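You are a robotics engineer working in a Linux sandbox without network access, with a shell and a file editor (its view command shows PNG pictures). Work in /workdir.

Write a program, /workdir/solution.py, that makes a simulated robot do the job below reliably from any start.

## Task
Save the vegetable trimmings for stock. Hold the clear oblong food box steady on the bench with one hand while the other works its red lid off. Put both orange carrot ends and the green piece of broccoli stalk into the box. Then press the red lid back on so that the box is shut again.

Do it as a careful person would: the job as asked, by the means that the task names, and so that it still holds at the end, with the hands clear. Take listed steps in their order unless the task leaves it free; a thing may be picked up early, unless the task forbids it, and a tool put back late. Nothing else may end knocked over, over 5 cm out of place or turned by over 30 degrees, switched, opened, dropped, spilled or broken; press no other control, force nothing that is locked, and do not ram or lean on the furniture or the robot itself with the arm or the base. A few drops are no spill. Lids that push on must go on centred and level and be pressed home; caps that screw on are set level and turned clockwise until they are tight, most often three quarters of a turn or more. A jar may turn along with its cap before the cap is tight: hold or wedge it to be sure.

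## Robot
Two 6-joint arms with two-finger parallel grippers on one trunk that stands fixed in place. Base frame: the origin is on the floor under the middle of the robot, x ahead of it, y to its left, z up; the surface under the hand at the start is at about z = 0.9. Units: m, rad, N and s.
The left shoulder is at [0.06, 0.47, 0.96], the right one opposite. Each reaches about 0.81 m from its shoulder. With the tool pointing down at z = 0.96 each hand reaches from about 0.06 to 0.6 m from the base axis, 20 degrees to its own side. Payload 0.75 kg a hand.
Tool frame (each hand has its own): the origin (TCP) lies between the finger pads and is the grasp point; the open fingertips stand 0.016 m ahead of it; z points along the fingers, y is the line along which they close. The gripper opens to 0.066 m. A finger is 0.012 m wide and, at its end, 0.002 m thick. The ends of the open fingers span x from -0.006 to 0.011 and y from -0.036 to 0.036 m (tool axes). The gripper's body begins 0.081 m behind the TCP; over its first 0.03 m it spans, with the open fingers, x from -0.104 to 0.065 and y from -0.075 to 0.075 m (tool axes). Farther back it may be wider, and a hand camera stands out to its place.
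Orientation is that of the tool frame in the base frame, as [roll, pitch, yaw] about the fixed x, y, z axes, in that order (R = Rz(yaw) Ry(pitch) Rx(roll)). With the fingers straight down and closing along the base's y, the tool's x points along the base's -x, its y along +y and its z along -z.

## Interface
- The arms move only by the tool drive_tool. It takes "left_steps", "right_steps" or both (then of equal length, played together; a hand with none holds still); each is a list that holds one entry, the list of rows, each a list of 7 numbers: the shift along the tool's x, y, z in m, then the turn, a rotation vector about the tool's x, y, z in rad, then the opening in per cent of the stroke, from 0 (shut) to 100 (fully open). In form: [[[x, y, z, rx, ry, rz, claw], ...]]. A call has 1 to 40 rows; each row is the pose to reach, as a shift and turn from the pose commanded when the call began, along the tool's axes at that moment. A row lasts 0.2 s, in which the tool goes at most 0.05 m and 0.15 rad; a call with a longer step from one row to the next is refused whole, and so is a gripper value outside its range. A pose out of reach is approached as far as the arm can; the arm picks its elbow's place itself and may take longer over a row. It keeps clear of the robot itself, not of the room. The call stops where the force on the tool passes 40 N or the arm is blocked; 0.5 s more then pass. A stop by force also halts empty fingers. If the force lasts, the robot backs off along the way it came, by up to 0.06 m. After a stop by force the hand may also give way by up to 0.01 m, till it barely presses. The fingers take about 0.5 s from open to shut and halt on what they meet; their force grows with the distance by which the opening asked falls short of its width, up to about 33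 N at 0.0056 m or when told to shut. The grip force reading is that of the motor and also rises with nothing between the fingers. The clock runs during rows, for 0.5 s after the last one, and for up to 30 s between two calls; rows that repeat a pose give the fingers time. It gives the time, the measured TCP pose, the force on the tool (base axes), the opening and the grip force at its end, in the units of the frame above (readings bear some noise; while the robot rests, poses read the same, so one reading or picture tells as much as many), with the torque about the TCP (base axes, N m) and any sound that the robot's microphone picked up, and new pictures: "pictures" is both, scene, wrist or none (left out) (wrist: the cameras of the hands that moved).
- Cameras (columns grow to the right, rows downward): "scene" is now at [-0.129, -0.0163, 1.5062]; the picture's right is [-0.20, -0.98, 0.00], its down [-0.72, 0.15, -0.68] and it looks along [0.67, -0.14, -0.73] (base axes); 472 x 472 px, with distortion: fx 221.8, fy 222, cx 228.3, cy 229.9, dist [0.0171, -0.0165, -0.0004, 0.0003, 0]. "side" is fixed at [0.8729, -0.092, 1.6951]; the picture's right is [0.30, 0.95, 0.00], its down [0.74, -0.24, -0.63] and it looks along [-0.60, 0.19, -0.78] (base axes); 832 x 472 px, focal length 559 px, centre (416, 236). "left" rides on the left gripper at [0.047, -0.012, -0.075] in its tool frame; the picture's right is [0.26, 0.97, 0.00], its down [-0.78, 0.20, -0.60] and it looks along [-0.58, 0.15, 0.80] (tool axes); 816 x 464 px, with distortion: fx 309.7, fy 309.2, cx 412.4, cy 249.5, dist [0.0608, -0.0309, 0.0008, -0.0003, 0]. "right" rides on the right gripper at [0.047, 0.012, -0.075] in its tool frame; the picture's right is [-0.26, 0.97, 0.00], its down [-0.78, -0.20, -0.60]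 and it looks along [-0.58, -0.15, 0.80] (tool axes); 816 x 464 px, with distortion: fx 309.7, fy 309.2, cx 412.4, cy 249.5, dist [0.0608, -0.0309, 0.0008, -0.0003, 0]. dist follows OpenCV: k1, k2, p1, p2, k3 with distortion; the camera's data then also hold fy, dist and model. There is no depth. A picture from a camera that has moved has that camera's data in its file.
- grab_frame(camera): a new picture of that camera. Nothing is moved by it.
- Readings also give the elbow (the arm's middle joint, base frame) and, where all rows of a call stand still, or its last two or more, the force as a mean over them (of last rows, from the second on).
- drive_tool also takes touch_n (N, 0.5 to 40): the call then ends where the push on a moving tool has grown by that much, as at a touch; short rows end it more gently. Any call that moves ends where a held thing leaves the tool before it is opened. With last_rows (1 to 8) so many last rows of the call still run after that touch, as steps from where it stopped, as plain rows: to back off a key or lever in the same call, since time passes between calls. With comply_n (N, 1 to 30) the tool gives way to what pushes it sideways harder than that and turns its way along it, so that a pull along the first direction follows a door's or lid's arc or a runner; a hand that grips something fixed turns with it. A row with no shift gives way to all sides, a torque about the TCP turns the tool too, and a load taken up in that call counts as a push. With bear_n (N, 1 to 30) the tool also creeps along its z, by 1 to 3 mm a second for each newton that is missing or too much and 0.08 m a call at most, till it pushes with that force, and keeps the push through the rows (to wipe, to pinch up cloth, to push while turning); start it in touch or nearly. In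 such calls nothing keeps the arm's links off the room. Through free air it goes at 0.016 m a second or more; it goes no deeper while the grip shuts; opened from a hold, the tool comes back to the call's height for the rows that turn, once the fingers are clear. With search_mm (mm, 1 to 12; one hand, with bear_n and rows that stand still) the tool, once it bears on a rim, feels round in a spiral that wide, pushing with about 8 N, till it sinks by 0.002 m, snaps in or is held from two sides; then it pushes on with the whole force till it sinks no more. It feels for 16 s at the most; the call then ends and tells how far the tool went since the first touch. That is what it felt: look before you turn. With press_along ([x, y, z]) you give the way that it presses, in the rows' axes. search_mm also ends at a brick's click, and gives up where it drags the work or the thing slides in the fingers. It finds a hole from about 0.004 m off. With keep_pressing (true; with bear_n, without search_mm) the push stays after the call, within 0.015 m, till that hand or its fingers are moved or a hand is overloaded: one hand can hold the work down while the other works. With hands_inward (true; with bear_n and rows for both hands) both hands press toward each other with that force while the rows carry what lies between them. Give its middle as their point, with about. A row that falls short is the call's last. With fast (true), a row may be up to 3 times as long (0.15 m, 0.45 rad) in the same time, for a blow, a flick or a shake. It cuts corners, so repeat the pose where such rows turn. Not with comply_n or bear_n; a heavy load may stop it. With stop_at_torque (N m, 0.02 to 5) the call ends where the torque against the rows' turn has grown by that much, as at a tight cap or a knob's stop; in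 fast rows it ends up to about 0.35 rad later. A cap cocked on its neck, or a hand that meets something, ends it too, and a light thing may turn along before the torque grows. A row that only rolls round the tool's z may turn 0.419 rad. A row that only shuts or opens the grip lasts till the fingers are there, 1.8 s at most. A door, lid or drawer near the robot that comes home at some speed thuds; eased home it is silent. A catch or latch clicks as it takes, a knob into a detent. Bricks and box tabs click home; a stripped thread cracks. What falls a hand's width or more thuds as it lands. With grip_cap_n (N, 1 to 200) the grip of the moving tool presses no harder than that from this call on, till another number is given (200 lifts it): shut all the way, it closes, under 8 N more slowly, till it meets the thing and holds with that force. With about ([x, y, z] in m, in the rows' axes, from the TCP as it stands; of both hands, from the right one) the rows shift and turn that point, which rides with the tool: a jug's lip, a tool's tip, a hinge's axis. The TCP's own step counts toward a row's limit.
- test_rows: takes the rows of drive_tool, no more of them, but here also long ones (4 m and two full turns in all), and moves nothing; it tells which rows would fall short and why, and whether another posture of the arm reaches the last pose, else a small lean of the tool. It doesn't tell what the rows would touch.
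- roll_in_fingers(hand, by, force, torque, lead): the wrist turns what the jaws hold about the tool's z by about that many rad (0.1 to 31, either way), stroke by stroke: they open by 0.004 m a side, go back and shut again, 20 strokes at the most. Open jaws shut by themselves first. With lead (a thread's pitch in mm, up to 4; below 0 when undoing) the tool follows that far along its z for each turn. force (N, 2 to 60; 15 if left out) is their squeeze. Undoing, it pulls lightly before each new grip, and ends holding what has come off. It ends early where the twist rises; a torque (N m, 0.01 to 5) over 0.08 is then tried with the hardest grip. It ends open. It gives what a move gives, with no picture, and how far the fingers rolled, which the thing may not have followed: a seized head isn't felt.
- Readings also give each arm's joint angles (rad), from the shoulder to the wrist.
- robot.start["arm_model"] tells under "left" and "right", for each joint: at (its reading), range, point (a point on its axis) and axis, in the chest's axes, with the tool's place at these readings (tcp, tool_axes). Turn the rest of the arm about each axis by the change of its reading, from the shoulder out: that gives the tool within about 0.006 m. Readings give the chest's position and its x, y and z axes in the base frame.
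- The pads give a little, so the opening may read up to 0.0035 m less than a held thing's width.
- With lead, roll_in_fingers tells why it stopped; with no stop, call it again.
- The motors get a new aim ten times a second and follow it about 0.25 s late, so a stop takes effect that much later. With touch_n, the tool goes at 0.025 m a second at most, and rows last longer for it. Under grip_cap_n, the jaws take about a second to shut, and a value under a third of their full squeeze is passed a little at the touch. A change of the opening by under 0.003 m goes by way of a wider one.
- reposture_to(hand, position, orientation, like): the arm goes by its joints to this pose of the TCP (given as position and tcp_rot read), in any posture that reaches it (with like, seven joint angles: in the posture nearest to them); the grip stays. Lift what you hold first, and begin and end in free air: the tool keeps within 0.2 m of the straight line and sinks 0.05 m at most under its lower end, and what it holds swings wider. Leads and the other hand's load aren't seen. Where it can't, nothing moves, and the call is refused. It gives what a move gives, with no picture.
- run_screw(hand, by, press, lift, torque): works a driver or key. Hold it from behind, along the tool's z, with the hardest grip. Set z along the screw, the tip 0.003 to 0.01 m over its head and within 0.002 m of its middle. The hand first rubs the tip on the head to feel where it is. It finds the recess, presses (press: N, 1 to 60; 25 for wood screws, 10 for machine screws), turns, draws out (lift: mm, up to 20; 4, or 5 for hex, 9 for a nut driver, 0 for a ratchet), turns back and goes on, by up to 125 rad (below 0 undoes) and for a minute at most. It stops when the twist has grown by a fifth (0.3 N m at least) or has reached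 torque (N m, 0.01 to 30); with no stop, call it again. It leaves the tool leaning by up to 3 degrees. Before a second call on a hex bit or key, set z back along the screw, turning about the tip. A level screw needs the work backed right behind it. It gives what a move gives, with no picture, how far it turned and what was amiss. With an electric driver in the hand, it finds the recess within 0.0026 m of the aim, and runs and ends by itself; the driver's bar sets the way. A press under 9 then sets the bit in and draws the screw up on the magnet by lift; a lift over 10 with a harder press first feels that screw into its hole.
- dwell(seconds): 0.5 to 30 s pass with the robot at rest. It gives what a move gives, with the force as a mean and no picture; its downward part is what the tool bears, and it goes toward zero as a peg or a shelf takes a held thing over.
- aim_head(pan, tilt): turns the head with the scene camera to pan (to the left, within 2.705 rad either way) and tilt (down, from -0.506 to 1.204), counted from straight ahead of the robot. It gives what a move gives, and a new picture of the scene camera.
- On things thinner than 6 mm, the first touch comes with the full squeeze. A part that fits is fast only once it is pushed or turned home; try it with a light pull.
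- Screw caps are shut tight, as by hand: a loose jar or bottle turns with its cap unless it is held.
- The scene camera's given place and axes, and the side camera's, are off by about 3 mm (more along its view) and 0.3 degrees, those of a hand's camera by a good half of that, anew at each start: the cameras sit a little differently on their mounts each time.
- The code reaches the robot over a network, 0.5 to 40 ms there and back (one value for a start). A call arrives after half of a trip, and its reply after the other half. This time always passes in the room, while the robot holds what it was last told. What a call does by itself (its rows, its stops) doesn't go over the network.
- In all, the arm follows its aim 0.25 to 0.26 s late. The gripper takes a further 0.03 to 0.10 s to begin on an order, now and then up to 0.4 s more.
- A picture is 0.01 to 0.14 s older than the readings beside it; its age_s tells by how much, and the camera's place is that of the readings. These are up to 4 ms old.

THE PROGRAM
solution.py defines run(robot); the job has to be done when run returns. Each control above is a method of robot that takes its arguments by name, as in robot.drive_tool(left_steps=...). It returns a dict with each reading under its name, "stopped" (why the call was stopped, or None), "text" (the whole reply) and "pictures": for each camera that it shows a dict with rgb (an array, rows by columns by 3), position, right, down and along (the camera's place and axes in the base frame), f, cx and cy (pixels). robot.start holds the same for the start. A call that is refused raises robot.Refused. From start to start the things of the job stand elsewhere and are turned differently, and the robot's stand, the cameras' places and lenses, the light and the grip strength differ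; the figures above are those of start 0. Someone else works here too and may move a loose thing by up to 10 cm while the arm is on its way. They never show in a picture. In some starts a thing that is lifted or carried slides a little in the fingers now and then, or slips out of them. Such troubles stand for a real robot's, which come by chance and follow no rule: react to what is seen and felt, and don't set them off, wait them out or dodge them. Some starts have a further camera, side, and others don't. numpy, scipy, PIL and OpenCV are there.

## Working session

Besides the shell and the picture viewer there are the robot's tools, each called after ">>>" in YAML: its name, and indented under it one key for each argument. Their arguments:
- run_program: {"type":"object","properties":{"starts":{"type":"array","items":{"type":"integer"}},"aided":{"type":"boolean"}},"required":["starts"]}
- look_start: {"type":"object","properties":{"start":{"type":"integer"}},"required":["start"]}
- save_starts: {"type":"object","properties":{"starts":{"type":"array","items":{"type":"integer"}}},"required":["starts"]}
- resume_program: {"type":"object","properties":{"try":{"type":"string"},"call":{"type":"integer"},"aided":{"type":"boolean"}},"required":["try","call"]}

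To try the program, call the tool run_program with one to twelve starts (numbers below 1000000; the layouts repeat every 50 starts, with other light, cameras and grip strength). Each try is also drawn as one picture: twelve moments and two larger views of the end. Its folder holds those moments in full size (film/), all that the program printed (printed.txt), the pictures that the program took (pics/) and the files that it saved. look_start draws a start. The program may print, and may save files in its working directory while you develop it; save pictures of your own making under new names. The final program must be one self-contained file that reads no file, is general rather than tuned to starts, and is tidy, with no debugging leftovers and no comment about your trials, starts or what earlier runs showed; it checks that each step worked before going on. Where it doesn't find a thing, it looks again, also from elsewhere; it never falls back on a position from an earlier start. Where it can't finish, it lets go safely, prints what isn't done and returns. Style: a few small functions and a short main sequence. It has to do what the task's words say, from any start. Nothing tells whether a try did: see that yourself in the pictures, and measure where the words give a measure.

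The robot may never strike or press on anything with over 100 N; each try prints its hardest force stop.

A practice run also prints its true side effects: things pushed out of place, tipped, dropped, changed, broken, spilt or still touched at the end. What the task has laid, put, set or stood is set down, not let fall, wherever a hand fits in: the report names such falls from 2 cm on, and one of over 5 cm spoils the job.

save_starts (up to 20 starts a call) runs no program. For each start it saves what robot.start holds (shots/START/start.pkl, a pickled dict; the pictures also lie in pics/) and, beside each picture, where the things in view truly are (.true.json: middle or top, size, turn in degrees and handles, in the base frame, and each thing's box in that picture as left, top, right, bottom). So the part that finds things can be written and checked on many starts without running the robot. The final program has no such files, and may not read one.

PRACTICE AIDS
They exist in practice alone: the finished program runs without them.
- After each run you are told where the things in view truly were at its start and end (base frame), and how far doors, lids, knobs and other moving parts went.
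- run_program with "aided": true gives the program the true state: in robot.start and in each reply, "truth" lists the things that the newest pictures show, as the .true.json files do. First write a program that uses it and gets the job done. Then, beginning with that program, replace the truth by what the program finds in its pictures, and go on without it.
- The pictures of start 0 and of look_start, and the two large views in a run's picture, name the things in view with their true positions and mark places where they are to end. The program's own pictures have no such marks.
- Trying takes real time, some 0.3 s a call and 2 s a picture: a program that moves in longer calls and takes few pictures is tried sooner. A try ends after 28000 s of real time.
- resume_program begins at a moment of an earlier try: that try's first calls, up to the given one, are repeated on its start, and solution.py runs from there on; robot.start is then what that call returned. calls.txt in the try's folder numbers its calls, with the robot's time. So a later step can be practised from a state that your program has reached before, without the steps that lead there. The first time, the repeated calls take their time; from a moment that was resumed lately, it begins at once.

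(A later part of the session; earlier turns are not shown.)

View /workdir/v/a.png

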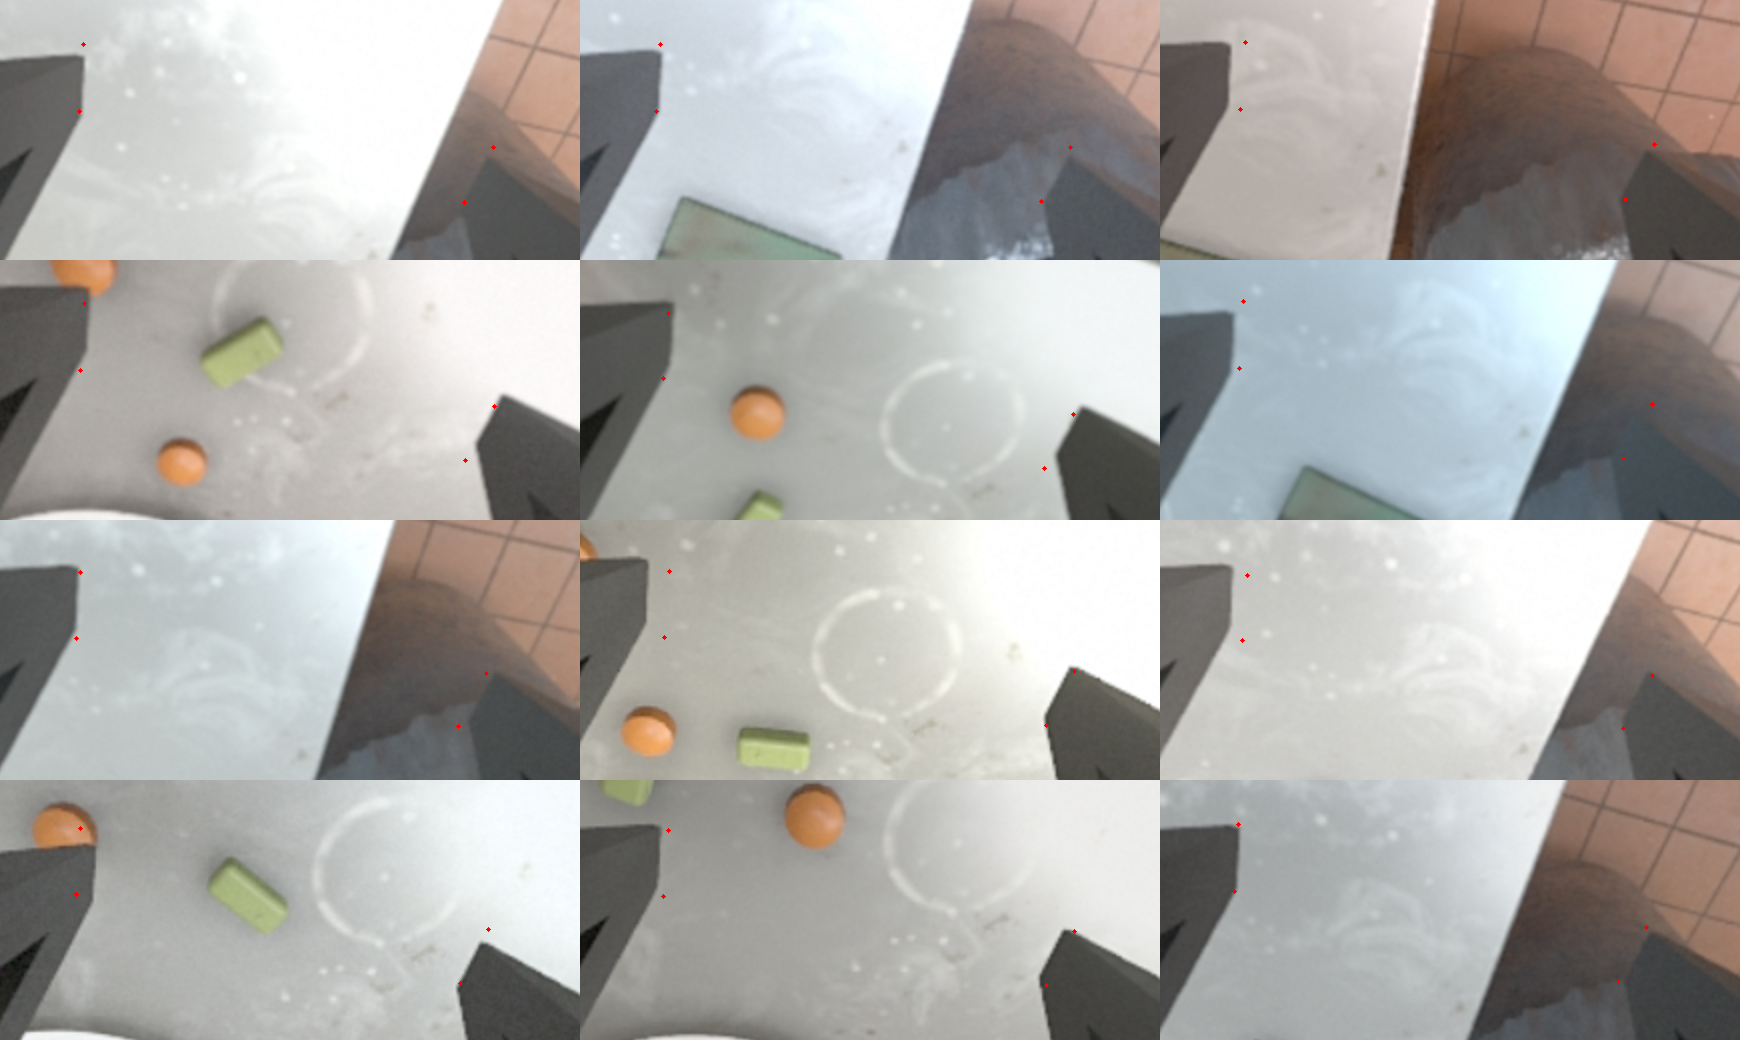

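```bash
cd /workdir; ls; cat dev/lib.py
```

```text
dev
lg.sh
mk.sh
mont.py
pics
runs
shots
solution.py
start0
t1.py
t2.py
t3.py
t4.py
t5.py
tab.py
v
import numpy as np, cv2, pickle
from scipy.spatial.transform import Rotation as Rot
np.set_printoptions(precision=4, suppress=True, linewidth=160)
def unit(v):
    v=np.asarray(v,float); return v/np.linalg.norm(v)
def frame(z,y):
    z=unit(z); y=np.asarray(y,float); y=unit(y-z*(y@z)); return np.column_stack([np.cross(y,z),y,z])
def aim(az,el,roll=0):
    """fingers point toward azimuth az, el below the horizon (deg); camera underneath"""
    a,e=np.radians(az),np.radians(el)
    R=frame([np.cos(a)*np.cos(e),np.sin(a)*np.cos(e),-np.sin(e)],[-np.sin(a),np.cos(a),0])
    return R@Rot.from_euler('z',roll,degrees=True).as_matrix()
class Bot:
    def __init__(s,robot):
        s.r=robot; s.last=robot.start; s.cmd={}; s.grip={}; s.n=0; s.log=[]
        for h in('left','right'):
            s.cmd[h]=s.pose(h); s.grip[h]=100.
    def pose(s,h):
        return np.array(s.last[h+'_position'],float),Rot.from_euler('xyz',s.last[h+'_tcp_rot']).as_matrix()
    def rows(s,h,p,R,g,n):
        p0,R0=s.cmd[h]; d=R0.T@(p-p0); w=Rot.from_matrix(R0.T@R).as_rotvec()
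        return [[*map(float,d*(i+1)/n),*map(float,w*(i+1)/n),float(g)] for i in range(n)]
    def move(s,h,p=None,R=None,g=None,step=0.04,turn=0.13,hold=1,tag='',**kw):
        p0,R0=s.cmd[h]
        p=p0 if p is None else np.array(p,float); R=R0 if R is None else R
        if g is not None: s.grip[h]=g
        n=int(max(1,np.ceil(np.linalg.norm(p-p0)/step),np.ceil(Rot.from_matrix(R0.T@R).magnitude()/turn)))
        rows=s.rows(h,p,R,s.grip[h],n); rows+= [rows[-1]]*hold
        s.last=s.r.drive_tool(**{h+'_steps':[rows]},**kw); s.cmd[h]=(p,R)
        s.show(h,tag); return s.last
    def show(s,h,tag=''):
        s.n+=1
        p,R=s.pose(h); pc,Rc=s.cmd[h]; L=s.last
        print(f"[{s.n}] {tag} {h} t={L['time']:.1f} p={p} err={(p-pc)*1000} rot={np.degrees(Rot.from_matrix(R@Rc.T).as_rotvec()).round(1)} F={L[h+'_ft_force']} M={L[h+'_moment']} w={L[h+'_grip_width']} gf={L[h+'_grip_force']} stop={L['stopped']} {L.get('sound','')}")
        s.log.append({k:v for k,v in L.items()})
    def grab(s,c):
        r=s.r.grab_frame(camera=c); s.n+=1; s.log.append(dict(r)); return r
    def save(s):
        pickle.dump(s.log,open('log.pkl','wb'))
def thing(rep,name):
    T=rep['truth']
    if isinstance(T,dict): T=T['things']
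    return [t for t in T if t['name']==name]
class Kin:
    def __init__(s,start,h):
        m=start['arm_model'][h]; k=[0,1,3,4,5,6]; s.k=k
        c=np.array(start['chest position']); A=np.array(start['chest axes']).T
        s.q0=np.array(m['at'])[k]; s.lim=np.array(m['range'])[k]
        s.pt=np.array(m['point'])[k]@A.T+c; s.ax=np.array([unit(a) for a in np.array(m['axis'])[k]@A.T])
        s.p=A@m['tcp']+c; s.R=Rot.from_matrix(A@np.array(m['tool_axes']).T).as_matrix()
    def fk(s,q):
        R=np.eye(3); t=np.zeros(3); ax=[];pt=[]
        for a,o,d in zip(s.ax,s.pt,q-s.q0):
            ax.append(R@a); pt.append(R@o+t); S=cv2.Rodrigues(a*d)[0]; t=t+R@(o-S@o); R=R@S
        p=R@s.p+t; ax=np.array(ax)
        return p,R@s.R,np.vstack([np.cross(ax,p-np.array(pt)).T,ax.T])
    def ik(s,p,R,q):
        q=np.array(q,float)
        for i in range(60):
            pp,RR,J=s.fk(q); e=np.concatenate([p-pp,cv2.Rodrigues(R@RR.T)[0].ravel()])
            if np.abs(e).max()<2e-5: return q,True
            d=np.linalg.solve(J.T@J+1e-5*np.eye(6),J.T@e); q=q+d*min(1,0.3/np.abs(d).max())
        return q,False
BAND=np.array([2.5,15.5,5.5,2.5,3.0,2.0])*1e-3
LOG=[]
def log(*a):
    with open('log.txt','a') as f: print(*a,file=f)
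def rotvec(R): return Rot.from_matrix(R).as_rotvec()
def turn(v): return Rot.from_rotvec(v).as_matrix()
class Rig:
    def __init__(s,robot):
        s.robot=robot; s.last=robot.start; s.calls=0
        s.left=Arm(s,'left'); s.right=Arm(s,'right')
    def call(s,name,**kw):
        s.calls+=1; r=getattr(s.robot,name)(**kw)
        if 'left_position' in r: s.last=r
        return r
    def look(s,c): return Camera(s.call('grab_frame',camera=c)['pictures'][c])
    def truth(s,*names):
        T=s.last.get('truth',[])
        return ' | '.join(f"{t['name']} {t['centre']} y{t['yaw']} t{t['tilt']}" for t in T if t['name'] in (names or ('lid','food box')))
class Arm:
    def __init__(s,rig,h):
        s.rig=rig; s.h=h; s.kin=Kin(rig.robot.start,h); s.cmd=s.pose(); s.grip=100.
        s.q=np.array(rig.last[h+'_joint angles'])[s.kin.k]; s.q=s.kin.ik(*s.pose(),s.q)[0]
        s.sag=np.zeros(6); s.qc=s.q.copy()
    def read(s,k): return s.rig.last[s.h+'_'+k]
    def pose(s): return np.array(s.read('position'),float),Rot.from_euler('xyz',s.read('tcp_rot')).as_matrix()
    def drive(s,poses,grip=None,free=True,tag='',**kw):
        if grip is not None: s.grip=float(grip)
        for i in range(0,len(poses),40):
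            p0,R0=s.cmd; part=poses[i:i+40]
            rows=[[*map(float,R0.T@(p-p0)),*map(float,rotvec(R0.T@R)),s.grip] for p,R in part]
            r=s.rig.call('drive_tool',**{s.h+'_steps':[rows]},**kw); s.cmd=part[-1]
            q0=s.q; s.q=s.kin.ik(*s.pose(),np.array(s.read('joint angles'))[s.kin.k])[0]
            if r['stopped']:
                s.qc=s.q+s.sag; s.cmd=s.kin.fk(s.qc)[:2]; break
            s.qc=s.kin.ik(*s.cmd,s.q)[0]
            if free:
                e=s.qc-s.q; moved=np.abs(s.q-q0)>0.004
                s.sag=np.where(moved,e-s.way*BAND,np.clip(s.sag,e-BAND,e+BAND))
        p,R=s.pose()
        log(f"[{s.rig.calls}] {tag} {s.h} t={r['time']:.1f} p={p} cmd-p={((s.cmd[0]-p)*1000).round(1)} F={s.read('ft_force')} w={s.read('grip_width')} gf={s.read('grip_force')}",r['stopped'] or '',[l for l in r['text'].split('\n') if 'sound' in l or 'heard' in l] or '',s.rig.truth() if r.get('pictures') else '')
        return not r['stopped']
    def go(s,p,R=None,grip=None,step=0.028,tol=0.0015,tries=3,free=True,tag='',**kw):
        """straight line until the reading is at p,R"""
        p=np.array(p,float); R=s.pose()[1] if R is None else R
        for k in range(tries):
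            p0,R0=s.pose(); w=rotvec(R@R0.T)
            if k and np.linalg.norm(p-p0)<tol and np.linalg.norm(w)<0.008: break
            n=int(max(1,np.ceil(np.linalg.norm(p-p0)/step),np.ceil(np.linalg.norm(w)/0.10)))
            q=s.q; lead=s.qc-s.q; poses=[]; s.way=np.zeros(6)
            for i in range(1,n+1):
                qn,ok=s.kin.ik(p0+(p-p0)*i/n,turn(w*i/n)@R0,q)
                assert ok and (qn>s.kin.lim[:,0]).all() and (qn<s.kin.lim[:,1]).all(),('out of reach',qn)
                moves=np.abs(qn-q)>0.0015/n; s.way=np.where(moves,np.sign(qn-q),s.way)
                lead=np.where(moves,s.sag+s.way*BAND,lead); q=qn
                poses.append(s.kin.fk(q+lead)[:2])
            a,A=s.cmd; b,B=poses[0]; m=int(max(np.linalg.norm(b-a)/0.045,np.linalg.norm(rotvec(B@A.T))/0.14))
            poses=[(a+(b-a)*(j+1)/(m+1),turn(rotvec(B@A.T)*(j+1)/(m+1))@A) for j in range(m)]+poses
            if not s.drive(poses,grip,free,tag=tag,**kw): return False
            log('      off',((s.pose()[0]-p)*1000).round(1),np.degrees(rotvec(s.pose()[1]@R.T)).round(1))
        return True
    def shove(s,d,step=0.004,hold=0,**kw):
        """shift the command by d, whatever the tool meets"""
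        p,R=s.cmd; d=np.array(d,float); n=int(max(1,np.ceil(np.linalg.norm(d)/step)))
        return s.drive([(p+d*min(i+1,n)/n,R) for i in range(n+hold)],free=False,**kw)
    def jaws(s,g,rows=2,**kw): return s.drive([s.cmd]*rows,g,free=False,**kw)
```

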